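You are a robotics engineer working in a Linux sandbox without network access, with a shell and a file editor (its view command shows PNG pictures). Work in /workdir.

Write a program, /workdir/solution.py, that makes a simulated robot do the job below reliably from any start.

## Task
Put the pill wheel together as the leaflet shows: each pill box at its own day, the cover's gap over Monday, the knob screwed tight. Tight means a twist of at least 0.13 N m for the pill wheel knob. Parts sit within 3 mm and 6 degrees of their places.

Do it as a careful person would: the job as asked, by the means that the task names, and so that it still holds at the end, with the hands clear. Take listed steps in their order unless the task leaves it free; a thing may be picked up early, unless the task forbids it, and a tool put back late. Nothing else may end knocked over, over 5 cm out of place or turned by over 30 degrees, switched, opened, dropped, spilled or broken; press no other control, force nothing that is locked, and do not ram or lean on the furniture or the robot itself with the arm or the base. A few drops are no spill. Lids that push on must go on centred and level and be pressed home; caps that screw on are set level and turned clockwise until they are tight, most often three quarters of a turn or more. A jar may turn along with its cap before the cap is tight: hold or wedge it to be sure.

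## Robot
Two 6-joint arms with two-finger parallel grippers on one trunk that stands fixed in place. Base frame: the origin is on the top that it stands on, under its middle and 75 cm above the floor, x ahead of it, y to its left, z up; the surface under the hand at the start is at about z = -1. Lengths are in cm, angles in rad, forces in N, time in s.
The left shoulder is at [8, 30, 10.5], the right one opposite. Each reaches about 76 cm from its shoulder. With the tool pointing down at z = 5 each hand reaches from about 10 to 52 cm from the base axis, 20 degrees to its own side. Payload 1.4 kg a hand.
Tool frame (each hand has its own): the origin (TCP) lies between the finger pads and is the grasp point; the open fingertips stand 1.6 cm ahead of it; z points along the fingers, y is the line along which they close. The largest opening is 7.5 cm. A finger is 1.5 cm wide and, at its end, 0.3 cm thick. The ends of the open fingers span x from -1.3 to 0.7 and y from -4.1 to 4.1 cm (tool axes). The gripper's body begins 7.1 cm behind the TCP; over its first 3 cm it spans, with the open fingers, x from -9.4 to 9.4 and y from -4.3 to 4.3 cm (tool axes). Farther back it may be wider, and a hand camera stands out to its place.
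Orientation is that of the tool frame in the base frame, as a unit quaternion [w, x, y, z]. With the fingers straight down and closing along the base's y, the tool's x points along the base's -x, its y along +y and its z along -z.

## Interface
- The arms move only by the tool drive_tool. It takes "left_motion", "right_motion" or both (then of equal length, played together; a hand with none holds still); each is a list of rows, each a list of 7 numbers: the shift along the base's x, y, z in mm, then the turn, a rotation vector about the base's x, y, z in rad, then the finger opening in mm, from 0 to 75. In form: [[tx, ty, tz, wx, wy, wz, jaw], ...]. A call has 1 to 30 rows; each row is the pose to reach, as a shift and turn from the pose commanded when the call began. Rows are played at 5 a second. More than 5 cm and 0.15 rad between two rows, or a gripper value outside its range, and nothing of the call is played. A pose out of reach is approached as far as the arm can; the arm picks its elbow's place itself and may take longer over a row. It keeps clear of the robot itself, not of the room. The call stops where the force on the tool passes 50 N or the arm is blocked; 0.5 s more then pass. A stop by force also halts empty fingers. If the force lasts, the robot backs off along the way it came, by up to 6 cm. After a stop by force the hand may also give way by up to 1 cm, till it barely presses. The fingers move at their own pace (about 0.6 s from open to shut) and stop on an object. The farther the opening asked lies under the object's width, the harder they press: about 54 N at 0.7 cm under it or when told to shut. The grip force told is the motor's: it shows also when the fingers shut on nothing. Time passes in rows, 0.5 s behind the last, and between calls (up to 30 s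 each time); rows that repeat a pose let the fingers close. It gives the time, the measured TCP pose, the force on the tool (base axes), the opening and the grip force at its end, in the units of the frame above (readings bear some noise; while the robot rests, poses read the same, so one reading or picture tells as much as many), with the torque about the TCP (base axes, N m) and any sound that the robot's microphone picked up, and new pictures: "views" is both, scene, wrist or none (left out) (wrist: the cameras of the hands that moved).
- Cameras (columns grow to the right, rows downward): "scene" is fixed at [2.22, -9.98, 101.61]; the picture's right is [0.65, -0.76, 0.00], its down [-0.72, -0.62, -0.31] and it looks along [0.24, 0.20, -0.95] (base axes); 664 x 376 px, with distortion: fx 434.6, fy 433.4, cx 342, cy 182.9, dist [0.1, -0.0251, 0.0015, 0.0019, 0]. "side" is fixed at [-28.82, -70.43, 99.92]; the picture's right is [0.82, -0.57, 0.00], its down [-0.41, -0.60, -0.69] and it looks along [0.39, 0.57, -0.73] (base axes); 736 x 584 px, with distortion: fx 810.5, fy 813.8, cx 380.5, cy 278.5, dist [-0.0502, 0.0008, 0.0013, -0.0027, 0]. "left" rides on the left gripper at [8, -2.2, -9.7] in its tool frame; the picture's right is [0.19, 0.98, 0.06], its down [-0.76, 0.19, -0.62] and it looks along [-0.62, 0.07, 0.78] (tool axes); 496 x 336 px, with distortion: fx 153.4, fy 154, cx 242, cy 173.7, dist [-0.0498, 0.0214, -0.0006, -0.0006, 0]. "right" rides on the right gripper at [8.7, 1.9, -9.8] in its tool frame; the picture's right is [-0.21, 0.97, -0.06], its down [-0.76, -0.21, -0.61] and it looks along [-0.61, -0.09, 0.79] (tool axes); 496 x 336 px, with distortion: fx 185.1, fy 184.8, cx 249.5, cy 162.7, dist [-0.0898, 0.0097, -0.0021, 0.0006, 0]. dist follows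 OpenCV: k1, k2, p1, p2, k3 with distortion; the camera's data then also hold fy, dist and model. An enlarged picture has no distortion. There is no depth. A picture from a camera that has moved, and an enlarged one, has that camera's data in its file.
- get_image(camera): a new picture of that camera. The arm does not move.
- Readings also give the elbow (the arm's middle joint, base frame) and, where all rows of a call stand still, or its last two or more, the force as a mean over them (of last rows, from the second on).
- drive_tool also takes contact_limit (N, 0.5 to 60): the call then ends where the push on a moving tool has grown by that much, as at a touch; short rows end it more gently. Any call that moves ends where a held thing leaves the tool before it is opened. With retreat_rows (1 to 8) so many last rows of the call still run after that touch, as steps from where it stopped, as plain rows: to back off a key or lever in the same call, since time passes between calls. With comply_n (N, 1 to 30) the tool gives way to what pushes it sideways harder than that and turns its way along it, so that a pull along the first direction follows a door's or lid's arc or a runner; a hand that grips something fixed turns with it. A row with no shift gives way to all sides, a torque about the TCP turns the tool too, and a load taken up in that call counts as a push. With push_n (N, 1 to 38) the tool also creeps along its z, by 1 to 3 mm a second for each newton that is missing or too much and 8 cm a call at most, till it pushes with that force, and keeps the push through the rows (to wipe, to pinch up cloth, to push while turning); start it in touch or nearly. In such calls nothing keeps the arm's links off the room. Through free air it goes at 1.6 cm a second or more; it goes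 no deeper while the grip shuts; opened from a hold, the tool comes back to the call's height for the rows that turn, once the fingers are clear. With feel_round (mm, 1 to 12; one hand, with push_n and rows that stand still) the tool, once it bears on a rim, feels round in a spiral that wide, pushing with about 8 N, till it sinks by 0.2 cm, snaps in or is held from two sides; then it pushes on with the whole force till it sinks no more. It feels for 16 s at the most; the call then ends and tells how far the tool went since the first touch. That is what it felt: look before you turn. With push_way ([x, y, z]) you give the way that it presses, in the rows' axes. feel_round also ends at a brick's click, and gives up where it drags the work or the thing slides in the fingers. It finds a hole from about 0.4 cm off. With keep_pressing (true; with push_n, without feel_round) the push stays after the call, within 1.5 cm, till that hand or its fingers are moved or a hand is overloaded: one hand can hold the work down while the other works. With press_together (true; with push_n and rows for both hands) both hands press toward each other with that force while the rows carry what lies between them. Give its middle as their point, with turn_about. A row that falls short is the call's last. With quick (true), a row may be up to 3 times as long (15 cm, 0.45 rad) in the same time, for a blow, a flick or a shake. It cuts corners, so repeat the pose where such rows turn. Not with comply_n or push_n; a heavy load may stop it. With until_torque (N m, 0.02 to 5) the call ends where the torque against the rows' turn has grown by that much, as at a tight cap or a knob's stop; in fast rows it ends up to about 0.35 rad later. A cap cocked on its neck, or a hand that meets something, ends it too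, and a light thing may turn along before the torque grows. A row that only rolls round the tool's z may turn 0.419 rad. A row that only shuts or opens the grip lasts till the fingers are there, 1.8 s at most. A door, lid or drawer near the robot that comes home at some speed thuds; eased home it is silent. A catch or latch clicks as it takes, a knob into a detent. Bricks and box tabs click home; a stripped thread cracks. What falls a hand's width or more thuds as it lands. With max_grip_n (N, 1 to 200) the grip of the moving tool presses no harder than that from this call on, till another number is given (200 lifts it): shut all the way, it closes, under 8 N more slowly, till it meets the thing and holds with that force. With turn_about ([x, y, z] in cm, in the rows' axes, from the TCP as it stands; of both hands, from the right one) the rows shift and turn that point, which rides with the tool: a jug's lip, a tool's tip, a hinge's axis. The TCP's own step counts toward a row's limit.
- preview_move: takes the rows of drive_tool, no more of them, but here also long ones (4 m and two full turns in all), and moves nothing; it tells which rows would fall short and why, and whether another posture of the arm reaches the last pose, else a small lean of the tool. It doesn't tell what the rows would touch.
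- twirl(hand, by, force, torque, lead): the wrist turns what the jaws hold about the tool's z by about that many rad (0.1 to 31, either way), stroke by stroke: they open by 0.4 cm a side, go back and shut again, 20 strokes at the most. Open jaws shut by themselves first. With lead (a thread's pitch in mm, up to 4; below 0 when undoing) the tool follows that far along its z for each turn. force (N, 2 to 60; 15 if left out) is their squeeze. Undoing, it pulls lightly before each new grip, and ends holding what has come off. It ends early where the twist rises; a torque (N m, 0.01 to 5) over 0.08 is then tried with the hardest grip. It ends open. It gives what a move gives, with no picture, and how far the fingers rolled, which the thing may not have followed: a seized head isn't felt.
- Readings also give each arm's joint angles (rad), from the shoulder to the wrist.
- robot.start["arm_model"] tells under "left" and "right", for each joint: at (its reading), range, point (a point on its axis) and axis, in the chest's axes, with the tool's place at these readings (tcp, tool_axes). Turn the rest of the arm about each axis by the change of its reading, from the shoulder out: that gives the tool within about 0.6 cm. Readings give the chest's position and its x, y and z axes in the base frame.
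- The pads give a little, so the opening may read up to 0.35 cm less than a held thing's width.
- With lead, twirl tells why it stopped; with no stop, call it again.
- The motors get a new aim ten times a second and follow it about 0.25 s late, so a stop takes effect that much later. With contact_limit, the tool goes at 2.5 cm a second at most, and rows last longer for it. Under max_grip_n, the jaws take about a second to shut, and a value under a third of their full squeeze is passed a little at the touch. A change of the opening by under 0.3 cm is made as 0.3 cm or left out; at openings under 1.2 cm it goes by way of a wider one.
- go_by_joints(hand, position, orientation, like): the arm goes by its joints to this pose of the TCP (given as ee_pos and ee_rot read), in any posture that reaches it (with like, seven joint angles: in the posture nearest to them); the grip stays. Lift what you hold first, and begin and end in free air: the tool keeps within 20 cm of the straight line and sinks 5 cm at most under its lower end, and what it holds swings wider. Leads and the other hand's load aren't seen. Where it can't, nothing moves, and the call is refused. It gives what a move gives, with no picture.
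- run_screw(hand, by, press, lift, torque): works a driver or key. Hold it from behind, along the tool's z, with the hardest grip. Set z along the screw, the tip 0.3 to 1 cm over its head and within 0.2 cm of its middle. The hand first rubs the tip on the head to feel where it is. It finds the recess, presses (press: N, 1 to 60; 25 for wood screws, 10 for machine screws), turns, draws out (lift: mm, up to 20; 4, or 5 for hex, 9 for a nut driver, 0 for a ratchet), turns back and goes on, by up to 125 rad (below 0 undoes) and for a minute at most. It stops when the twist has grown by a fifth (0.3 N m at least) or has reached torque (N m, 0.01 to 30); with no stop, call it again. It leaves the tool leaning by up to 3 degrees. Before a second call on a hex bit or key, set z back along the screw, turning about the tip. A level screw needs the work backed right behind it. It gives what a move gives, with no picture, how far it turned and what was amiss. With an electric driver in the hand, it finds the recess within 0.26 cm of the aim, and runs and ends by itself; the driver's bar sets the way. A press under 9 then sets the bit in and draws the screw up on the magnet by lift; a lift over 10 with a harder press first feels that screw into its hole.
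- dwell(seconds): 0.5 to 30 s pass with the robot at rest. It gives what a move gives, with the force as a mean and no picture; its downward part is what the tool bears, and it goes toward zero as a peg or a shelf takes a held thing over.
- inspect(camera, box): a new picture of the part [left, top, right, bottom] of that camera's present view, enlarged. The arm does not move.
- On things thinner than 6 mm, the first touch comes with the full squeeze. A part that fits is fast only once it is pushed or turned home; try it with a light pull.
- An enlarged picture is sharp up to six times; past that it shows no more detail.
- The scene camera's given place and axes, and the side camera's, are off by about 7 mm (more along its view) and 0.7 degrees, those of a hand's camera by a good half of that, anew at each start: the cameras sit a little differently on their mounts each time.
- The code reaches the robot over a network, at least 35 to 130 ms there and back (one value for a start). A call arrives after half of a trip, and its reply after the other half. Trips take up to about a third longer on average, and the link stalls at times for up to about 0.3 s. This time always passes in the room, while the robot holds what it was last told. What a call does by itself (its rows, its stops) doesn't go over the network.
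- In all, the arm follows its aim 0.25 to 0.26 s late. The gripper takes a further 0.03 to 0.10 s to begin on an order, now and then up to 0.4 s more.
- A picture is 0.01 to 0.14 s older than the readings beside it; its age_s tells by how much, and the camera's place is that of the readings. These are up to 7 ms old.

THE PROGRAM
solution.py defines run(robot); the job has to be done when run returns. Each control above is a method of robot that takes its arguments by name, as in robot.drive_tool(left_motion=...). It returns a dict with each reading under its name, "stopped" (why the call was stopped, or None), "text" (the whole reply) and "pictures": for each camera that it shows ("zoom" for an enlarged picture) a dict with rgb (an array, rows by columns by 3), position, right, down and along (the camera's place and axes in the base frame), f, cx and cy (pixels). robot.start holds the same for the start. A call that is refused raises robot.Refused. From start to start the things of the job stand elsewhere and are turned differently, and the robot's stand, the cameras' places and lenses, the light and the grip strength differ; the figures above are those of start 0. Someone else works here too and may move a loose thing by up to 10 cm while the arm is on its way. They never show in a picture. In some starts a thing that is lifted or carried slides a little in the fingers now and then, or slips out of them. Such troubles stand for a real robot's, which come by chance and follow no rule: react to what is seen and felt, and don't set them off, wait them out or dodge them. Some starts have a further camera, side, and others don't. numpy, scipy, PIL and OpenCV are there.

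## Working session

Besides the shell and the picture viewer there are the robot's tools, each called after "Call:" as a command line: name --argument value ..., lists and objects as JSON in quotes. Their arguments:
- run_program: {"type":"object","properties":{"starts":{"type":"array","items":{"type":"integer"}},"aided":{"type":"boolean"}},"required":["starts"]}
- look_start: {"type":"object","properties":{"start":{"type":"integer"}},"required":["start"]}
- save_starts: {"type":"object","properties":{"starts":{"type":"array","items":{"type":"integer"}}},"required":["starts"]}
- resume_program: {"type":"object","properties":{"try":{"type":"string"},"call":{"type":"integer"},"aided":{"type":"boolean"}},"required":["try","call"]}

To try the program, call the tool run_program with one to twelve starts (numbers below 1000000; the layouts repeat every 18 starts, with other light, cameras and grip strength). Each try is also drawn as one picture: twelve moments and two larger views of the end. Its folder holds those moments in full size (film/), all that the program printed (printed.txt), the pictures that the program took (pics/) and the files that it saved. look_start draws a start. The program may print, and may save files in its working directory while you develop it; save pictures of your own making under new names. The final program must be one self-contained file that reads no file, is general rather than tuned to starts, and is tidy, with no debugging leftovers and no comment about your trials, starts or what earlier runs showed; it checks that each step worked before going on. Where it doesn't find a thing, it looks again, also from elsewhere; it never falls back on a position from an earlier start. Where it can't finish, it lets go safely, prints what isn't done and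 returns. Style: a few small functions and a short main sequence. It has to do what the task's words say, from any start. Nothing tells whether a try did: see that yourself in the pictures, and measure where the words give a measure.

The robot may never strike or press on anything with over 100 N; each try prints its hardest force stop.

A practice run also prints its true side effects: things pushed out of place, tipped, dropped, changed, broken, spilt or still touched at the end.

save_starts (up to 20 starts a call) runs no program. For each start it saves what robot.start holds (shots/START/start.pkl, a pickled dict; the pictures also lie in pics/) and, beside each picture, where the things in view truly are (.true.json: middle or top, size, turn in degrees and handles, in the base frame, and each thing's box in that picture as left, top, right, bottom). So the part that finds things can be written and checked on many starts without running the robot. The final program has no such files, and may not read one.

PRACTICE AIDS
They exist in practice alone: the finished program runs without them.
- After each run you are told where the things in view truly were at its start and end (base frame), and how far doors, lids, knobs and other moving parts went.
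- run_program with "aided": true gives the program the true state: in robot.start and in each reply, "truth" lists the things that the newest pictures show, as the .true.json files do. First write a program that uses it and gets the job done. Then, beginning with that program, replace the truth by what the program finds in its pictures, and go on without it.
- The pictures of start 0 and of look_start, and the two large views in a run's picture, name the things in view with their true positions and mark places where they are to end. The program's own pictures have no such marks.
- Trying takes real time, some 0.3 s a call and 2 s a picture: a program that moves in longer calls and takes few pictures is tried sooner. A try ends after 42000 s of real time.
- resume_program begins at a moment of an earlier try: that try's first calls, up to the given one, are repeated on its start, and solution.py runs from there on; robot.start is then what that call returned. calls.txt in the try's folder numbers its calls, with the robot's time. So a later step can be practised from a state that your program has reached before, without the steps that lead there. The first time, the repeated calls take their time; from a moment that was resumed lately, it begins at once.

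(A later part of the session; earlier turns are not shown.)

```bash
cd /workdir; cut -c1-700 runs/028*/log.txt
```

```text
[3 7s] friction left (-6 -15 -14 -9 -8 -11 6 15 14 9 8 11)
[7 18s] friction right (-6 -8 -16 -11 -11 -10 6 8 16 11 11 10)
[10 30s] [1.9, -0.45, 1.75, 1.48, 1.57, 0] (1.90 -0.45 1.76 1.47 1.56 0.00) ["right joints allow a turn about the tool's z of: [2.094, -2.094]"] ['stopped', 'text', 't', "right joints allow a turn about the tool's z of", 'chest position', 'chest axes', 'truth', 'pictures']
[11 33s] [1.0, -0.45, 1.75, 1.48, 1.57, 0] (1.00 -0.46 1.75 1.48 1.57 -0.01) ["right joints allow a turn about the tool's z of: [1.92, -1.92]"] ['stopped', 'text', 't', "right joints allow a turn about the tool's z of", 'chest position', 'chest axes', 'truth', 'pictures']
[12 34s] [1.0, -0.45, 1.7, 1.56, 1.57, 0] (1.00 -0.46 1.73 1.51 1.57 -0.01) ['right hand out of reach, approached as far as the arm can: row 1 (row 1: joint 4 at its end (1 is at the shoulder); short by 0.7 cm and 0.017 rad)', "right joints allow a turn about the tool's z of: [0.698, -0.698]"] ['stopped', 'text', 't', 'right hand out of reach, approached as far as the arm can', "right joints allow a turn about the tool's z of", 'chest position', 'chest axes', 'truth', 'pictures']
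[13 36s] [0, -0.45, 1.7, 1.58, 1.57, 0] (0.16 -0.46 1.73 1.52 1.59 0.03) ['right hand out of reach, approached as far as the arm can: row 8 (row 8: joint 4 at its end (1 is at the shoulder); short by 1.9 cm and 0.122 rad)', "right joints allow a turn about the tool's z of: [0.698, -0.698]"] ['stopped', 'text', 't', 'right hand out of reach, approached as far as the arm can', "right joints allow a turn about the tool's z of", 'chest position', 'chest axes', 'truth', 'pictures']
[14 38s] [0, 0, 1.8, 1.3, 1.57, 0] (0.08 -0.01 1.83 1.24 1.54 -0.05) ["right joints allow a turn about the tool's z of: [2.269, -2.094]"] ['stopped', 'text', 't', "right joints allow a turn about the tool's z of", 'chest position', 'chest axes', 'truth', 'pictures']
[14 38s] 12.5 2 0 {'stopped': None, 'text': "right hand would fall short: row 1 (row 1: the arm would meet the robot's body; short by 4.2 cm and 0.0 rad; no clear posture reaches the last pose from here; it does with the tool turned by [-0.209, 0.157, 0.0] rad about the base axes)", 'right hand would fall short': "row 1 (row 1: the arm would meet the robot's body; short by 4.2 cm and 0.0 rad; no clear posture reaches the last pose from here; it does with the tool turned by [-0.209, 0.157, 0.0] rad about the base axes)", 'truth': [{'name': 'pill wheel base', 'centre': [30.9, -8.8, 3.7], 'size': [17.8, 17.8, 7.6], 'yaw': -93.0, 'tilt': 0, 'foot_top_z': [-0.1, 7.6]}, {'name': 'monday pill box',
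[14 38s] 12.5 2 -0.8 {'stopped': None, 'text': 'every row is in reach', 'every row is in reach': '', 'truth': [{'name': 'pill wheel base', 'centre': [30.9, -8.8, 3.7], 'size': [17.8, 17.8, 7.6], 'yaw': -93.0, 'tilt': 0, 'foot_top_z': [-0.1, 7.6]}, {'name': 'monday pill box', 'centre': [46.3, 13.4, 1.5], 'size': [3.9, 5.4, 3.2], 'yaw': 53.0, 'tilt': 0, 'foot_top_z': [-0.1, 3.1]}, {'name': 'tuesday pill box', 'centre': [29.6, -41.9, 1.5], 'size': [3.9, 5.4, 3.2], 'yaw': -68.0, 'tilt': 0, 'foot_top_z': [-0.1, 3.1]}, {'name': 'wednesday pill box', 'centre': [7.1, -15.1, 1.5], 'size': [3.9, 5.4, 3.2], 'yaw': -161.0, 'tilt': 0, 'foot_top_z': [-0.1, 3.1]}, {'name': 'thursday pill box', 'centre': [2
[14 38s] 14 2 0 {'stopped': None, 'text': "right hand would fall short: row 1 (row 1: the arm would meet the robot's body; short by 2.8 cm and 0.0 rad; no clear posture reaches the last pose from here; it does with the tool turned by [-0.209, 0.157, 0.0] rad about the base axes)", 'right hand would fall short': "row 1 (row 1: the arm would meet the robot's body; short by 2.8 cm and 0.0 rad; no clear posture reaches the last pose from here; it does with the tool turned by [-0.209, 0.157, 0.0] rad about the base axes)", 'truth': [{'name': 'pill wheel base', 'centre': [30.9, -8.8, 3.7], 'size': [17.8, 17.8, 7.6], 'yaw': -93.0, 'tilt': 0, 'foot_top_z': [-0.1, 7.6]}, {'name': 'monday pill box', '
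[14 38s] 14 24 0 {'stopped': None, 'text': 'right hand would fall short: row 1 (row 1: joint 4 at its end (1 is at the shoulder); short by 6.4 cm and 0.0 rad; no clear posture reaches the last pose from here; it does with the tool turned by [0.07, -0.524, -0.017] rad about the base axes)', 'right hand would fall short': 'row 1 (row 1: joint 4 at its end (1 is at the shoulder); short by 6.4 cm and 0.0 rad; no clear posture reaches the last pose from here; it does with the tool turned by [0.07, -0.524, -0.017] rad about the base axes)', 'truth': [{'name': 'pill wheel base', 'centre': [30.9, -8.8, 3.7], 'size': [17.8, 17.8, 7.6], 'yaw': -93.0, 'tilt': 0, 'foot_top_z': [-0.1, 7.6]}, {'name': 'mo
[14 38s] 10 15 0 {'stopped': None, 'text': 'every row is in reach', 'every row is in reach': '', 'truth': [{'name': 'pill wheel base', 'centre': [30.9, -8.8, 3.7], 'size': [17.8, 17.8, 7.6], 'yaw': -93.0, 'tilt': 0, 'foot_top_z': [-0.1, 7.6]}, {'name': 'monday pill box', 'centre': [46.3, 13.4, 1.5], 'size': [3.9, 5.4, 3.2], 'yaw': 53.0, 'tilt': 0, 'foot_top_z': [-0.1, 3.1]}, {'name': 'tuesday pill box', 'centre': [29.6, -41.9, 1.5], 'size': [3.9, 5.4, 3.2], 'yaw': -68.0, 'tilt': 0, 'foot_top_z': [-0.1, 3.1]}, {'name': 'wednesday pill box', 'centre': [7.1, -15.1, 1.5], 'size': [3.9, 5.4, 3.2], 'yaw': -161.0, 'tilt': 0, 'foot_top_z': [-0.1, 3.1]}, {'name': 'thursday pill box', 'centre': [27.7,
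[14 38s] END real 23
```

```bash
cd /workdir && ls && cat build.sh && wc -l src/* && cat src/p1_shapes.py src/p2_vision.py
```

```text
__pycache__
build.sh
dev
lst.py
mont.py
pics
runs
shots
solution.py
src
start0
v
#!/bin/bash
cd /workdir; cat src/p[0-9]*.py > dev/sol.py; cp dev/sol.py solution.py
for h in "$@"; do cat dev/$h >> solution.py; done
python3 -m py_compile solution.py
  126 src/p1_shapes.py
  223 src/p2_vision.py
  185 src/p3_arm.py
  267 src/p4_bench.py
  159 src/p5_survey.py
  102 src/p6_plan.py
  232 src/p7_task.py
 1294 total
"""Assembles the pill wheel: the seven boxes, then the cover, then the knob.

The scene camera finds the parts. The hand cameras measure a held part and the wheel
side by side, by fitting their outlines, so errors of the arm's readings drop out.
Lengths are in cm, angles in rad; poses are 4 x 4 matrices.
"""
from contextlib import suppress
from dataclasses import dataclass, field
from functools import partial
from itertools import product

import cv2
import numpy as np
from numpy.linalg import inv, norm
from scipy.ndimage import gaussian_filter1d
from scipy.optimize import least_squares
from scipy.spatial import ConvexHull
from scipy.spatial.transform import Rotation

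DAYS = {"Monday": (175, 42, 38), "Tuesday": (200, 100, 35), "Wednesday": (205, 170, 38),
        "Thursday": (62, 125, 65), "Friday": (60, 92, 158), "Saturday": (108, 60, 128),
        "Sunday": (210, 122, 135)}
TEAL, WHITE = (55, 135, 123), (172, 165, 153)
SECTOR = 2 * np.pi / 7

# Heights of a wheel 19.6 across; all sizes of the kit go with one measured scale.
FLOOR, WALL, SHOULDER, POST = 1.47, 2.215, 5.02, 8.0
BOX_HEIGHT, HUB_HEIGHT, KNOB_HEIGHT = 3.46, 1.76, 2.28
BOX_RADIUS = 5.16
TIGHT = 0.22  # N m of twist beyond that of the free thread; 0.13 are asked for


class Setback(Exception):
    """A step did not work out; it may after a fresh look."""


# ---------------------------------------------------------------- geometry

def pose(shift=(0, 0, 0), turn=(0, 0, 0)):
    matrix = np.eye(4)
    matrix[:3, :3] = Rotation.from_rotvec(turn).as_matrix()
    matrix[:3, 3] = shift
    return matrix


def yawed(angle, shift=(0, 0, 0)):
    return pose(shift, (0, 0, angle))


def raised(poses, height):
    return pose((0, 0, height)) @ poses


def yaw_of(frame):
    return np.arctan2(frame[1, 0], frame[0, 0])


def tilt_of(frame):
    return np.arccos(np.clip(frame[..., 2, 2], -1, 1))


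def apply(frames, points):
    return np.asarray(points) @ np.swapaxes(frames[..., :3, :3], -1, -2) + frames[..., None, :3, 3]


def difference(a, b):
    """The shift and the rotation vector that lead from b to a."""
    turn = a[..., :3, :3] @ np.swapaxes(b[..., :3, :3], -1, -2)
    return np.concatenate([a[..., :3, 3] - b[..., :3, 3], Rotation.from_matrix(turn).as_rotvec()], -1)


def arc(radius, first=0.0, last=2 * np.pi * 47 / 48, count=48):
    angles = np.linspace(first, last, count)
    return np.c_[radius * np.cos(angles), radius * np.sin(angles)]


def rectangle(x0, x1, y0, y1):
    return np.array([(x0, y0), (x1, y0), (x1, y1), (x0, y1)], float)


def wedge(inner, outer, inset):
    """One day's sector, from a flat inner side to an outer arc, with its flanks inset."""
    half = inner * np.tan(SECTOR / 2) - inset / np.cos(SECTOR / 2)
    spread = SECTOR / 2 - np.arcsin(inset / outer)
    return np.vstack([(inner, -half), arc(outer, -spread, spread, 9), (inner, half)])


def prism(polygon, *heights):
    return np.vstack([np.c_[polygon, np.full(len(polygon), z)] for z in heights])


LOBES = [prism(arc(1.68 + 0.1 * np.cos(np.arange(48) * np.pi / 3)), z) for z in (0.62, 2.0)]
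SHAPES = {"box": prism(wedge(3.0, 7.32, 0.21) - (BOX_RADIUS, 0), 0, BOX_HEIGHT),
          "cover": prism(arc(2.07), 0.17, HUB_HEIGHT),
          "knob": np.vstack([prism(arc(1.13), 0), *LOBES, prism(arc(1.36), KNOB_HEIGHT)])}
COVER_DISC = prism(arc(7.64), 0, 0.33)
COVER_BARS = [apply(yawed(side * 0.446), prism(rectangle(2.0, 7.55, side * 0.015, side * 0.42), 0.2, 0.31))
              for side in (1, -1)]
PLATE = np.vstack([prism(arc(9.8), 0.1, FLOOR - 0.2), prism(arc(9.65), FLOOR)])
WHEEL_BODIES = [prism(arc(7.75), 0, WALL - 0.05), prism(arc(0.95), 0, SHOULDER), prism(arc(0.42), 0, POST)]
LABEL = prism(rectangle(7.92, 9.33, -1.735, 1.735), FLOOR)
LABEL_GAPS = arc(8.9, SECTOR / 2, 6.5 * SECTOR, 7)
POCKET = prism(wedge(2.94, 7.38, 0.15), WALL)

LEAFLET_LEAN = 0.53
LEAFLET = [prism(rectangle(LEAFLET_LEAN * z - 1, 21, -21.5, 21.5), z) for z in range(0, 31, 2)]

# Cross-sections of a finger as (z, back x, front x, thickness), from the tip to the root.
FINGER = [(1.6, -0.55, 0.6, 0.27), (-1.0, -2.63, 0.65, 0.7), (-3.0, -4.6, 0.7, 1.5),
          (-5.5, -9.4, 0.7, 2.3), (-10.0, -9.4, 0.7, 2.3)]


def finger_sections(gap, side, grow=0.0):
    return [prism(rectangle(back - grow, front + grow, side * (gap / 2 - grow), side * (gap / 2 + thick + grow)),
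                  z + grow) for z, back, front, thick in FINGER]


@dataclass(eq=False)
class Part:
    name: str
    kind: str
    colour: tuple
    pose: np.ndarray = None
    seated: bool = False
    tried: list = field(default_factory=list)  # the grasps chosen for it so far


# ---------------------------------------------------------------- fitting outlines to pictures

def chroma(rgb):
    logs = np.log(np.asarray(rgb, np.float32) + 15)
    return logs - logs.mean(-1, keepdims=True)


def like(colour):
    """A cue: a function of the pixels that is higher inside an outline than outside."""
    return lambda rgb: -norm(chroma(rgb) - chroma(colour), axis=-1)


def pale(rgb):
    return np.log(rgb.min(-1) + 40)


def not_pale(rgb):
    return -pale(rgb)


def dark(rgb):
    return -np.log(rgb.max(-1) + 10)


class View:
    """A picture, and the camera pose that came with it."""

    def __init__(self, picture):
        self.rgb = cv2.GaussianBlur(np.asarray(picture["rgb"], np.float32), (0, 0), 0.8)
        self.size = np.array(self.rgb.shape[1::-1])
        self.focal, self.centre = picture["f"], np.array([picture["cx"], picture["cy"]])
        axes = np.transpose([picture["right"], picture["down"], picture["along"]])
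        self.pose = pose(picture["position"], Rotation.from_matrix(axes).as_rotvec())

    def project(self, frame, points):
        seen = apply(frame, points)
        return seen[..., :2] / np.maximum(seen[..., 2:], 0.5) * self.focal + self.centre

    def shows(self, pixels):
        return ((pixels > 3) & (pixels < self.size - 4)).all(-1)

    def colour(self, frame, points):
        pixels = self.project(frame, points)
        shown = sample(self.rgb, pixels[None])[0][self.shows(pixels)]
        return np.median(shown if len(shown) else [WHITE], 0)


class Eye:
    """A camera that sits on its mount."""

    def __init__(self, robot, name):
        self.robot, self.name = robot, name
        self.lens = self.view = View(robot.start["pictures"][name])
        self.mount = self.lens.pose

    @property
    def camera(self):
        return self.mount

    def look(self, points=None):
        """A new picture without distortion, of the region round these points or of all in view."""
        size = self.lens.size
        pixels = np.array([(0, 0), size]) if points is None else self.lens.project(inv(self.camera), points)
        low = np.clip(pixels.min(0), 0, size - 40)
        high = np.clip(pixels.max(0), low + 40, size)
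        self.view = View(self.robot.inspect(camera=self.name, box=[int(v) for v in (*low, *high)])["pictures"]["zoom"])
        return self.view

    def screens(self):
        """What always stands in its view, as convex bodies in the camera's frame."""
        return []


def sample(image, pixels):
    return cv2.remap(image, pixels.astype(np.float32), None, cv2.INTER_LINEAR, borderMode=cv2.BORDER_REPLICATE)


def along(corners, step=0.3, longest=np.inf):
    """Points and tangents round a closed outline, leaving out sides wider than `longest`."""
    points, tangents = [], []
    for a, b in zip(corners, np.roll(corners, -1, 0)):
        if norm((b - a)[:2]) < longest:
            count = max(1, int(norm(b - a) / step))
            points += [a + (b - a) * (i + 0.75) / (count + 0.5) for i in range(count)]
            tangents += [(b - a) / norm(b - a)] * count
    return np.array(points), np.array(tangents)


def silhouette(body, frame, step=0.15, longest=np.inf):
    seen = apply(frame, body)
    return along(body[ConvexHull(seen[:, :2] / np.maximum(seen[:, 2:], 0.5)).vertices[::-1]], step, longest)


def hidden(points, bodies):
    """Which points lie behind one of the convex bodies; all in the camera's frame."""
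    covered = np.zeros(len(points), bool)
    for body in bodies:
        planes = ConvexHull(body).equations
        far, near = points @ planes[:, :3].T + planes[:, 3], planes[:, 3]
        crossing = far / (far - near + 1e-12)
        enters = np.where(far > near, crossing, 0).max(1).clip(0)
        covered |= enters < np.where(far < near, crossing, 1).min(1).clip(max=1) - 0.003
    return covered


def wheel_edges(scale, frame, days):
    """Edge groups of the wheel's base, each (points, tangents, cue), for its empty days."""
    edges = [(*along(apply(yawed(-day * SECTOR), LABEL * scale), 0.2), not_pale) for day in range(7)]
    edges += [(*along(apply(yawed(-day * SECTOR), POCKET * scale), 0.4), not_pale) for day in days]
    return edges + [(*silhouette(PLATE * scale, frame, 0.6), pale)]


def box_edges(scale, frame, colour):
    return [(*silhouette(SHAPES["box"] * scale, frame), like(colour))]


def cover_edges(scale, frame, colour):
    hub = SHAPES["cover"] * scale
    edges = [(*silhouette(bar * scale, frame), like(colour)) for bar in COVER_BARS]
    rim = np.vstack([arc(7.64, 0.55, 2 * np.pi - 0.55, 80), arc(7.31, 2 * np.pi - 0.55, 0.55, 80)])
    edges.append((*along(prism(rim, 0.3) * scale, 0.5), pale))
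    shown = [~hidden(apply(frame, points), [apply(frame, hub * 1.05)]) for points, _, _ in edges]
    edges = [(points[keep], tangents[keep], cue) for (points, tangents, cue), keep in zip(edges, shown)]
    return edges + [(*silhouette(hub, frame), pale)]


def knob_edges(scale, frame, colour):
    """The lobes' lower rim on the near side, their upper rim on the far side, and the upright edges between."""
    cue, eye = like(colour), inv(frame)[:2, 3]
    points, tangents = silhouette(SHAPES["knob"] * scale, frame)
    upright = abs(tangents[:, 2]) > 0.99
    edges = [(points[upright], tangents[upright], cue)]
    for rim, side, least in zip(LOBES, (1, -1), (0.7, 0.1)):
        points, tangents = along(rim * scale, 0.1)
        keep = side * points[:, :2] @ eye > least * norm(eye) * norm(points[:, :2], axis=1)
        edges.append((points[keep], tangents[keep], cue))
    return edges


def part_edges(part, scale, frame):
    return {"box": box_edges, "cover": cover_edges, "knob": knob_edges}[part.kind](scale, frame, part.colour)


def finger_edges(gap):
    (tip, back, front, thin), (root, back2, front2, thick) = FINGER[:2]
    rim = np.array([(front2, thick, root), (front, thin, tip), (front, 0, tip), (back, 0, tip), (back2, 0, root)])
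    rim += (0, gap / 2, 0)
    return [(*along(corners, 0.12, 3.0), dark) for corners in (rim, rim[::-1] * (1, -1, 1))]


def visible_edges(view, frame, edges, screens):
    """For each edge group: its points in sight, their pixels, outward normals and the cue."""
    covered = hidden(apply(frame, np.vstack([group[0] for group in edges])), screens)
    for points, tangents, cue in edges:
        pixels = view.project(frame, points)
        ahead = view.project(frame, points + 0.01 * tangents) - pixels
        normals = ahead[:, ::-1] * (-1, 1) / (norm(ahead, axis=1, keepdims=True) + 1e-12)
        keep, covered = view.shows(pixels) & ~covered[:len(points)], covered[len(points):]
        if keep.any():
            yield points[keep], pixels[keep], normals[keep], cue


def find_edges(view, pixels, normals, cue, reach):
    """The likeliest edge within `reach` pixels along each normal, and how clear it is (0 to 1)."""
    steps = np.arange(-reach - 3, reach + 3.01, 0.5)
    line = pixels[:, None] + steps[:, None] * normals[:, None]
    across = normals[:, None, ::-1] * (1, -1)
    profile = np.mean([sample(view.rgb, line + k * across) for k in (-1.5, 0, 1.5)], 0)
    slope = norm(gaussian_filter1d(profile, 1.2, axis=1, order=1), axis=2)
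    before, here, after, steps = slope[:, 4:-6], slope[:, 5:-5], slope[:, 6:-4], steps[5:-5]
    level = cue(profile)
    drop = (level[:, :-10] - level[:, 10:]) * ((here >= before) & (here >= after))
    best = np.arange(len(pixels)), (drop * np.sqrt(here) * np.exp(-0.5 * (steps / reach) ** 2)).argmax(1)
    shift = steps[best[1]] + 0.25 * np.clip((before - after) / (before - 2 * here + after - 1e-9), -1, 1)[best]
    return pixels + shift[:, None] * normals, np.clip(drop[best] / 0.08 - 0.3, 0, 1)


def rough_fit(view, frame, model, reach, turns):
    """Slides the outline over the picture, by up to `reach` cm, to where it matches best."""
    per_cm = view.focal / frame[2, 3]
    blur = max(1.5, reach * per_cm / 14)
    shifts = np.array(list(product(np.linspace(-reach, reach, 31) * per_cm, repeat=2)))
    fields, tries = {}, []
    for turn in turns:
        turned, score = frame @ yawed(turn), np.zeros(len(shifts))
        for _, pixels, normals, cue in visible_edges(view, turned, *model(turned)):
            if cue not in fields:
                slope = np.dstack(np.gradient(cv2.GaussianBlur(cue(view.rgb), (0, 0), blur))[::-1])
                fields[cue] = slope / (norm(slope, axis=2, keepdims=True) + 0.05 / blur)
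            score -= (sample(fields[cue], pixels + shifts[:, None]) * normals).sum((1, 2))
        tries.append((score.max(), turned, shifts[score.argmax()]))
    _, turned, shift = max(tries, key=lambda entry: entry[0])
    return pose((*shift / per_cm, 0)) @ turned


def fit(view, guess, model, reach, spread, turns=(0,)):
    """Fits a model to a picture; gives its pose in the camera's frame and the share of edges found.

    model(frame) gives the edge groups and the bodies that may hide them; spread is how far
    the guess may be off along and about its own axes.
    """
    start = frame = rough_fit(view, guess, model, reach, turns)
    change, stiffness = np.zeros(6), np.diag(np.asarray(spread, float) ** -2)
    for width in (0.45, 0.35, 0.25, 0.17, 0.12, 0.08, 0.06):
        width = max(2.0, width * view.focal / frame[2, 3])
        groups = [(points, normals, *find_edges(view, pixels, normals, cue, width))
                  for points, pixels, normals, cue in visible_edges(view, frame, *model(frame))]
        if not groups:
            return guess, 0.0
        points, normals, targets, clarity = map(np.concatenate, zip(*groups))

        def misses(x):
            return ((view.project(start @ pose(x[:3], x[3:]), points) - targets) * normals).sum(1)

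        for tolerance in np.maximum(0.6, width / np.array([2, 3, 4])):
            miss = misses(change)
            slopes = np.array([(misses(change + 1e-5 * axis) - miss) / 1e-5 for axis in np.eye(6)])
            weighted = slopes * clarity / (tolerance + miss ** 2 / tolerance) ** 2
            change -= np.linalg.solve(weighted @ slopes.T + stiffness, weighted @ miss + stiffness @ change)
        frame = start @ pose(change[:3], change[3:])
    return frame, ((clarity > 0.3) & (abs(misses(change)) < width / 2)).sum() / max(len(points), 25)
```

```bash
cd /workdir && cat src/p3_arm.py
```

```text
# ---------------------------------------------------------------- an arm

SLOW = 0.12  # share of the full pace
LAG = np.array([7, 20, 15, 11, 9, 9]) / 1000  # about how far friction holds each joint behind its aim


class Arm(Eye):
    """Kinematics, hand camera and friction-compensated motion of one arm."""

    JOINTS = [0, 1, 3, 4, 5, 6]

    def __init__(self, robot, name):
        super().__init__(robot, name)
        model, chest = robot.start["arm_model"][name], np.array(robot.start["chest position"])
        self.zero, self.range, self.points, axes = (
            np.array(model[key])[self.JOINTS] for key in ("at", "range", "point", "axis"))
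        self.points += chest
        self.axes = axes / norm(axes, axis=1, keepdims=True)
        self.home = pose(model["tcp"] + chest, Rotation.from_matrix(np.transpose(model["tool_axes"])).as_rotvec())
        self.foot = self.points[0, :2]
        self.bias = np.zeros(6)  # true joint angles less their readings
        self.lag = np.array([-LAG, LAG])  # going down, going up
        self.take(robot.start)
        self.aim, self.aim_known, self.jaw = self.q, False, 7.5
        self.mount = inv(self.tool) @ self.lens.pose
        self.load = self.hold = None  # the part in the fingers, and its pose in the tool's frame

    def take(self, reply):
        """Takes over a reply; the joint angles are refined by the pose read with them."""
        w, *xyz = reply[self.name + "_ee_rot"]
        read = pose(reply[self.name + "_ee_pos"], Rotation.from_quat([*xyz, w]).as_rotvec())
        angles = np.array(reply[self.name + "_joint angles"])[self.JOINTS]
        tool, places, axes = self.chain(angles)
        weights = np.repeat([0.04, 0.6], 3)
        slopes = np.c_[np.cross(axes, tool[:3, 3] - places), axes] * weights
        self.reading = angles + np.linalg.solve(slopes @ slopes.T + np.eye(6), slopes @ (difference(read, tool) * weights))
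        self.gap, self.reply = reply[self.name + "_finger_gap"], reply

    @property
    def q(self):
        return self.reading + self.bias

    @property
    def tool(self):
        return self.chain(self.q)[0]

    @property
    def camera(self):
        return self.tool @ self.mount

    def chain(self, q):
        """The tool's pose, and each joint's place and axis, for one or many postures."""
        frame, places, axes = np.broadcast_to(np.eye(4), (*q.shape[:-1], 4, 4)), [], []
        for angle, point, axis in zip(np.moveaxis(q - self.zero, -1, 0), self.points, self.axes):
            places.append(frame[..., :3, :3] @ point + frame[..., :3, 3])
            axes.append(frame[..., :3, :3] @ axis)
            screw = np.zeros((4, 4))
            screw[:3, :3], screw[:3, 3] = np.cross(np.eye(3), axis), np.cross(point, axis)
            angle = np.asarray(angle)[..., None, None]
            frame = frame @ (np.eye(4) + np.sin(angle) * screw + (1 - np.cos(angle)) * (screw @ screw))
        return frame @ self.home, np.stack(places, -2), np.stack(axes, -2)

    def solve(self, goals, seed=None, bounded=True, margin=0.03):
        """Postures nearest to the goals, position first, and whether each goal is reached."""
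        low, high = self.range.T + self.bias + [[margin], [-margin]]
        low[2] = 0.45 + 2 * margin  # short of a straight elbow
        q = np.zeros((len(goals), 6)) + ([0, 0.5, 1.4, 1.2, np.pi / 2, 0] if seed is None else seed)
        if seed is None:
            bearing = np.angle((goals[:, :2, 3] - self.foot) @ (1, 1j))
            roll = np.angle(goals[:, :2, 1] @ (1, 1j) * np.exp(-1j * (bearing + np.pi / 2)))
            q[:, 0], q[:, 5] = bearing * self.axes[0, 2], roll * self.axes[5, 2]
        weights = np.array([1, 1, 1, 4, 4, 4])
        for _ in range(12):
            tool, places, axes = self.chain(q)
            error = difference(goals, tool) * weights
            slopes = np.concatenate([np.cross(axes, tool[:, None, :3, 3] - places), axes], 2) * weights
            step = np.linalg.solve(slopes @ slopes.swapaxes(1, 2) + 0.2 * np.eye(6), slopes @ error[..., None])[..., 0]
            if bounded:
                slopes[((q <= low) & (step < 0)) | ((q >= high) & (step > 0))] = 0
                step = np.linalg.solve(slopes @ slopes.swapaxes(1, 2) + 0.2 * np.eye(6), slopes @ error[..., None])[..., 0]
            q = q + step / np.maximum(1, abs(step).max(1, keepdims=True) / 0.5)
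            q = np.clip(q, low, high) if bounded else q
        return q, norm(error, axis=1) < 0.03

    def posture(self, goal):
        return self.solve(goal[None], self.q)[0][0]

    def between(self, a, b, pace=1.0):
        """Postures from a to b that lie a row apart."""
        tools = self.chain(np.linspace(a, b, 9))[0]
        steps = difference(tools[1:], tools[:-1])
        rows = 8 * max(norm(steps[:, :3], axis=1).max() / 4, norm(steps[:, 3:], axis=1).max() / 0.14)
        return list(np.linspace(a, b, 2 + int(rows / pace))[1:])

    def drive(self, aims, **options):
        """Sends the motors through these aims, given as joint readings."""
        for first in range(0, len(aims), 21):
            part = np.array(aims[first:first + 21])
            steps = difference(self.chain(part)[0], self.chain(self.aim)[0]) * (10, 10, 10, 1, 1, 1)
            rows = np.c_[steps, np.full(len(part), 10 * self.jaw)].tolist()
            self.take(self.robot.drive_tool(**{self.name + "_motion": rows}, views="none", **options))
            self.aim = part[-1]
            if self.reply["stopped"]:
                self.aim, self.aim_known = self.reading, False
                raise Setback(f"the {self.name} arm was stopped: {self.reply['stopped']}")

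    def follow(self, postures, pace=1.0):
        """Goes through the postures, each joint led by as much as its friction holds it back."""
        aims, here = [self.aim], self.reading
        for goal in np.asarray(postures) - self.bias:
            way = goal - here
            lead = np.where(abs(way) < 0.0008, self.lag.mean(0), np.where(way > 0, self.lag[1], self.lag[0]))
            for row in self.between(here, goal, pace):
                aims += self.between(aims[-1], row + lead)
            here = goal
        self.drive(aims[1:] + aims[-1:] * 2)

    def feel_friction(self):
        """Turns all joints to and fro in free air, to find how far they trail and where the motors aim."""
        start, leads = self.q, []
        for step in (-0.05, 0):
            self.follow([start + step], 3 * SLOW)
            leads.append(self.aim - self.reading)
        error = np.mean(leads, 0) - self.lag.mean(0)
        self.aim, self.lag, self.aim_known = self.aim - error, leads - error, True

    def settle(self, target, learning):
        """Goes slowly to a posture in free air, and learns from how far each joint falls short."""
        way = target - self.q
        self.follow([target], SLOW)
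        short = np.clip((target - self.q) * np.sign(way), -0.03, 0.005) * (abs(way) > 0.001)
        self.lag[(way > 0).astype(int), np.arange(6)] += learning * short * np.sign(way)
        self.lag = np.clip(self.lag, -2 * LAG, 2 * LAG)

    def move(self, goal, within=None):
        """Goes slowly to a nearby pose; in free air it corrects till it is `within` that many cm."""
        target = self.posture(goal)
        if not within:
            return self.follow([target], SLOW)
        for _ in range(4):
            self.settle(target, 0.35)
            if norm(difference(self.chain(target)[0], self.tool) * (1, 1, 0.8, 6, 6, 12)) < within:
                return

    def reach_for(self, point):
        """The posture that brings the load to a point by the shoulder and the wrist's two bends alone."""
        q, joints = self.q, [1, 3, 4]
        for _ in range(3):
            tool, places, axes = self.chain(q)
            load = (tool @ self.hold)[:3, 3]
            q[joints] += np.linalg.solve(np.cross(axes[joints], load - places[joints]).T, point - load)
        return q

    def trim(self, point):
        """Bends the wrist till the shoulder alone would lower the load onto the point."""
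        for slack in np.linspace(0.0014, 0.003, 10):
            way = (self.reach_for(point) - self.q) * (0, 0, 0, 1, 1, 0)
            way[abs(way) < slack] = 0
            if not way.any():
                return
            self.settle(self.q + way, 0.5)

    def set_jaw(self, opening, force=20):
        self.jaw = float(np.clip(opening, 0, 7.5))
        self.drive([self.aim] * 4, max_grip_n=force)

    def screens(self):
        fingers = [finger_sections(self.gap, side, 0.12) for side in (1, -1)]
        bodies = [np.vstack(pair) for finger in fingers for pair in zip(finger, finger[1:])]
        return [apply(inv(self.mount), body) for body in bodies + [prism(rectangle(-9.4, 0.8, -5, 5), -6.5, -10)]]

    def outline(self, q, gap):
        """Points on the wrist, the camera and the fingers, for each posture and opening."""
        tool, places, _ = self.chain(q)
        wrist = apply(tool, [(-4.4, 0, -16.6)])[:, 0]
        motors = np.stack([wrist, places[:, 3], wrist + 1.9 * (places[:, 4] - wrist)], 1)
        points = [(motors[:, :, None] + prism(arc(4.0)[::8], -2.5)).reshape(len(q), 18, 3),
                  apply(tool @ self.mount, list(product((-1.5, 1.5), (-1.5, 1.5), (-2.6, 0.2))))]
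        for side in (1, -1):
            sections = finger_sections(0, side)
            finger = np.vstack([a + (b - a) * t for a, b in zip(sections, sections[1:]) for t in (0, 0.25, 0.5, 0.75)])
            points.append(apply(tool, finger) + side * np.reshape(gap, (-1, 1, 1)) / 2 * tool[:, None, :3, 1])
        return np.concatenate(points, 1)
```

```bash
cd /workdir && cat src/p4_bench.py
```

```text
# ---------------------------------------------------------------- the workplace

CELL, CORNER, GRID = 0.2, np.array([-40.0, -100.0]), (1000, 750)  # maps of the table; rows go along y


def cells(points):
    return (np.asarray(points)[..., :2] - CORNER) / CELL


class Bench:
    """The arms, and what is known of the things on the table."""

    def __init__(self, robot):
        self.robot = robot
        self.arms = [Arm(robot, "left"), Arm(robot, "right")]
        self.boxes = [Part(f"{day} box", "box", colour) for day, colour in DAYS.items()]
        self.cover, self.knob = Part("cover", "cover", TEAL), Part("knob", "knob", TEAL)
        self.parts = [*self.boxes, self.cover, self.knob]
        self.scene = Eye(robot, "scene")
        self.table, self.scale, self.white = -0.5, 0.97, WHITE
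        self.wheel = self.leaflet = self.overview = None
        self.ground = [arm.foot for arm in self.arms]  # places known to lie on the table
        self.calibrated = False

    def seat(self, part):
        """Where a part belongs, in the wheel's frame."""
        if part.kind == "box":
            return yawed(-self.boxes.index(part) * SECTOR) @ pose(self.scale * np.array([BOX_RADIUS, 0, FLOOR]))
        return pose((0, 0, self.scale * (SHOULDER + (HUB_HEIGHT if part is self.knob else 0))))

    def body(self, part):
        return SHAPES[part.kind] * self.scale

    def extent(self, part):
        return COVER_DISC * self.scale if part is self.cover else self.body(part)

    def offset(self, part):
        """Where a part was last seen, in the frame of its seat."""
        return inv(self.wheel @ self.seat(part)) @ part.pose

    def wheel_bodies(self, but=None):
        seated = [part for part in self.parts if part.seated and part is not but]
        return [body * self.scale for body in WHEEL_BODIES] + [apply(self.seat(p), 1.03 * self.body(p)) for p in seated]

    def loose(self, but=None):
        held = [arm.load for arm in self.arms]
        return [part for part in self.parts if part.pose is not None and not part.seated and part not in (but, *held)]

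    def missing(self):
        return [part for part in self.parts if part.pose is None]

    def lean(self, frame):
        """How far a part that rests there may be tipped."""
        return 0.01 if frame[2, 3] < self.table + 0.8 else 0.15


class Relief:
    """A height map of everything that a hand must keep clear of; away from the work, that is the room."""

    def __init__(self, bench, but=None):
        bodies = [prism(arc(6.5), 70)] + [prism(arc(6.0) + arm.foot, 15) for arm in bench.arms]
        bodies += [prism(rectangle(-4.2, 4.2, -10.5, 10.5) + arm.foot, 2.5) for arm in bench.arms]
        bodies += [apply(part.pose, bench.body(part)) for part in bench.loose(but)]
        if bench.cover.seated:
            bodies.append(apply(bench.wheel @ bench.seat(bench.cover), COVER_DISC * bench.scale))
        elif bench.cover in bench.loose(but):
            bodies.append(apply(bench.cover.pose, COVER_DISC * bench.scale))
        if bench.wheel is not None:
            bodies += [apply(bench.wheel, body) for body in (PLATE * bench.scale, *bench.wheel_bodies(but))]
        if bench.leaflet is not None:
            bodies += [apply(bench.leaflet, layer) for layer in LEAFLET]
        bodies += [prism(arc(34) + arm.foot, bench.table) for arm in bench.arms]
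        bodies.append(prism(np.vstack([arc(22) + place for place in bench.ground]), bench.table))
        heights = np.full(GRID, 70, np.float32)
        for body in sorted(bodies, key=lambda body: body[:, 2].max()):
            cv2.fillConvexPoly(heights, cv2.convexHull(np.rint(cells(body)).astype(np.int32)), body[:, 2].max())
        self.layers = np.array([cv2.dilate(heights, cv2.getStructuringElement(cv2.MORPH_ELLIPSE, (size, size))) + above
                                for size, above in ((1, 0.0), (7, 0.3), (19, 1.0))])

    def heights(self, points, layer=0):
        column, row = np.moveaxis(np.clip(np.rint(cells(points)).astype(int), 0, np.array(GRID[::-1]) - 1), -1, 0)
        return self.layers[layer, row, column]

    def crowding(self, points):
        """A price for each set of points that grows as they come near to things or into them."""
        return (20, 3, 1) @ (self.heights(points, slice(None)) - points[..., 2]).max(-1).clip(0, 1.5)


def travel(bench, arm, target, low=None):
    """Goes to a posture by the shortest way that clears everything, rising and drawing in as needed."""
    relief, ends = Relief(bench), np.array([arm.q, target])
    tools = arm.chain(ends)[0]
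    outward = tools[:, :2, 3] - arm.foot
    ways = []
    for height, reach in product((0, 7, 9, 11, 13, 15, 19, 24), (90, 36, 26, 17)):
        goals = tools.copy()
        goals[:, 2, 3] = np.maximum(goals[:, 2, 3], bench.table + height)
        lifted = arm.solve(goals, ends)[0]
        goals[:, :2, 3] = arm.foot + outward * np.minimum(1, reach / norm(outward, axis=1, keepdims=True))
        drawn = arm.solve(goals, lifted)[0]
        way = np.array([ends[0], lifted[0], *drawn, lifted[1], ends[1]])
        postures = np.linspace(way[:-1], way[1:], 40, axis=1).reshape(-1, 6)
        points = arm.outline(postures, max(arm.gap, arm.jaw))
        if arm.load:
            load = np.vstack([bench.extent(arm.load) * (share, share, 1) for share in (1, 0.7, 0.35)])
            points = np.concatenate([points, apply(arm.chain(postures)[0] @ arm.hold, load)], 1)
        steps = norm(np.diff(points, axis=0), axis=2).max(1)
        ways.append((steps @ (1 + 4 * relief.crowding(points[1:])), way))
    way = min(ways, key=lambda entry: entry[0])[1]
    arm.follow([b for a, b in zip(way[:-2], way[1:-1]) if min(abs(b - a).max(), abs(b - target).max()) > 0.02] + [target])


def park(bench, arm, bearing=1.9):
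    """Folds the arm and swings it out to its own side."""
    target = np.array([bearing * np.sign(arm.foot[1]) * arm.axes[0, 2], -0.3, 1.9, 1.4, np.pi / 2, 0])
    if abs(target - arm.q).max() > 0.15:
        travel(bench, arm, target)


def approach(bench, arm, goal):
    for other in bench.arms:
        if other is not arm:
            park(bench, other)
    travel(bench, arm, arm.solve(goal[None])[0][0])


# ---------------------------------------------------------------- measuring with the hand cameras

def measure(eye, guess, extent, edges, bodies, reach, spread, turns):
    """Fits a thing near `guess` in a new picture; `bodies` are those that may hide it, in its frame."""
    view = eye.look(apply(guess, np.vstack([extent + step for step in (reach + 0.3) * np.r_[np.eye(3), -np.eye(3)]])))
    screens, start, fits = eye.screens(), inv(eye.camera) @ guess, []

    def model(frame):
        return edges(frame), screens + [apply(frame, body) for body in bodies]

    for farther in np.array([0, -0.5, 0.5]) * reach / norm(start[:3, 3]):
        fits.append(fit(view, pose(farther * start[:3, 3]) @ start, model, reach, spread, turns))
        if fits[-1][1] > 0.75:
            break
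    frame, share = max(fits, key=lambda entry: entry[1])
    return eye.camera @ frame, share


def see_wheel(bench, eye, reach=1.0, least=0.5):
    days = [day for day, box in enumerate(bench.boxes) if not box.seated]
    bodies = bench.wheel_bodies()
    bodies += [apply(inv(bench.wheel) @ arm.tool @ arm.hold, 1.05 * bench.body(arm.load)) for arm in bench.arms if arm.load]
    found, share = measure(eye, bench.wheel, PLATE * bench.scale, lambda frame: wheel_edges(bench.scale, frame, days),
                           bodies, reach, (1, 1, 1, 0.03, 0.03, 0.1), (0, -0.08, 0.08))
    if share < least:
        raise Setback("the wheel is not where it was")
    bench.wheel = found


def see_part(bench, eye, part, guess, reach=1.2, lean=0.01, swing=0.12):
    """Measures a part that lies within `reach` of the guess, and is tipped and turned by about `lean` and `swing`."""
    bodies = [apply(other.pose, bench.body(other)) for other in bench.loose(part)]
    bodies += [apply(bench.wheel, body) for body in bench.wheel_bodies(part)]
    swing, step = {"box": (swing, 0.12), "cover": (swing, 0.06), "knob": (0.32, 0.16)}[part.kind]
    turns = np.arange(-swing, swing + 0.01, step)
    found, share = measure(eye, guess, bench.extent(part), lambda frame: part_edges(part, bench.scale, frame),
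                           [apply(inv(guess), body) for body in bodies], reach, (0.5, 0.5, 0.3, lean, lean, 0.2), turns)
    if share < 0.55:
        raise Setback(f"the {part.name} is not where it should be")
    part.pose = found
    if part.kind == "box":  # each camera and each light gives it a slightly different colour
        part.colour = eye.view.colour(inv(eye.camera) @ found, prism(arc(1.5), BOX_HEIGHT * bench.scale))


def see_load(bench, arm):
    """Measures how the part sits in the fingers."""
    see_part(bench, arm, arm.load, arm.tool @ arm.hold, 0.8, 0.03)
    arm.hold = inv(arm.tool) @ arm.load.pose


def on_seat(bench, eye, part):
    """Looks for a part where it belongs; tells whether it is there or thereabouts."""
    with suppress(Setback):
        see_part(bench, eye, part, bench.wheel @ bench.seat(part), 0.6, 0.03)
        return True
    return False


def find_mount(arm):
    """Corrects the hand camera's place on the tool by the open fingers' tips; tells whether they were seen."""
    edges = finger_edges(arm.gap)
    view = arm.look(apply(arm.tool, prism(rectangle(-2, 2, -5.5, 5.5), -1, 2.5)))
    frame, share = fit(view, inv(arm.mount), lambda _: (edges, []), 1.0, (0.4, 0.4, 0.4, 1e-4, 1e-4, 0.003))
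    if share > 0.7:
        arm.mount = inv(frame)
    return share > 0.7


def gaze(bench, arm, swing, height):
    """A tool pose from which the hand camera sees the whole wheel past the fingers."""
    offset = bench.wheel[:2, 3] - arm.foot
    back = max(11.0, norm(offset) - 32)
    sight = yawed(np.arctan2(*offset[::-1]) + 0.4 * swing, bench.wheel[:3, 3]) @ pose(
        (-back, 0, height), (0, np.pi - np.arctan2(back, height), 0))
    return sight @ yawed(-swing) @ pose(turn=(0, 0.25, 0)) @ pose(-arm.mount[:3, 3])


def catch_sight(bench, arm):
    """Measures the wheel with a hand camera that may be turned from where it is read; tells whether it did."""
    wheel = bench.wheel
    for turn in prism(np.vstack([(0, 0), arc(0.08)[::8]]), 0):
        bench.wheel = arm.camera @ pose(turn=turn) @ inv(arm.camera) @ wheel
        with suppress(Setback):
            see_wheel(bench, arm, 4.0, 0.75)
            return True
    bench.wheel = wheel
    return False


def sight_wheel(bench):
    """Views of the wheel, each as the index of the camera, the joint readings and the pose in the camera's frame."""
    wheel, sightings = bench.wheel, []
    for index, arm in enumerate(bench.arms):
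        mounted = False
        for swing, height in ((0.8, 24), (0, 28), (-0.8, 24), (0.2, 22), (0.7, 27), (-0.2, 26), (-0.6, 28)):
            approach(bench, arm, gaze(bench, arm, swing, height))
            mounted = mounted or find_mount(arm)
            if catch_sight(bench, arm):
                sightings.append((index, arm.reading, inv(arm.camera) @ bench.wheel))
            if len(sightings) == 4 * (index + 1):
                break
        else:
            raise Setback(f"the {arm.name} hand's camera does not find the wheel")
        bench.wheel = wheel
        park(bench, arm)
    if bench.overview.eye is bench.scene:
        see_wheel(bench, bench.scene)
        sightings.append((2, None, inv(bench.scene.camera) @ bench.wheel))
    return sightings


def calibrate(bench):
    """Finds the errors of joints and cameras, the table's height and the kit's scale from views of the wheel."""
    sightings, tips = sight_wheel(bench), pose((0, 0, 1))
    spread = [0.03] * 12 + ([0.06] * 3 + [0.005] * 3) * 2 + [0.45, 0.45, 0.8] + [0.007] * 3 + [3, 3, 0.5, 0.1, 0.05]
    noise = [[0.07] * 3 + [0.004] * 3] * 2 + [[0.05, 0.05, 0.3, 1, 1, 0.004]]

    def unpack(x):
        mounts = [tips @ pose(m[:3], m[3:]) @ inv(tips) @ arm.mount for m, arm in zip(x[12:24].reshape(2, 6), bench.arms)]
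        mounts.append(bench.scene.mount @ pose(x[24:27], x[27:30]))
        wheel = yawed(yaw_of(bench.wheel) + x[33], x[30:33] + (*bench.wheel[:2, 3], bench.table))
        return x[:12].reshape(2, 6), mounts, wheel, 1 + x[34]

    def misses(x):
        biases, mounts, wheel, growth = unpack(x)
        rows = [x / spread]
        for index, reading, seen in sightings:
            stand = np.eye(4) if reading is None else bench.arms[index].chain(reading + biases[index])[0]
            miss = difference(inv(stand @ mounts[index]) @ wheel, seen) - np.r_[(growth - 1) * seen[:3, 3], 0, 0, 0]
            rows.append(miss / noise[index])
        return np.concatenate(rows)

    result = least_squares(misses, np.zeros(35), loss="soft_l1", f_scale=2)
    if abs(result.fun).max() > 6:
        raise Setback("the views of the wheel disagree")
    biases, mounts, bench.wheel, growth = unpack(result.x)
    bench.table, bench.scale, bench.scene.mount = bench.wheel[2, 3], bench.scale * growth, mounts[2]
    for arm, bias, mount in zip(bench.arms, biases, mounts):
        arm.bias, arm.mount = bias, mount
    bench.calibrated = True
```

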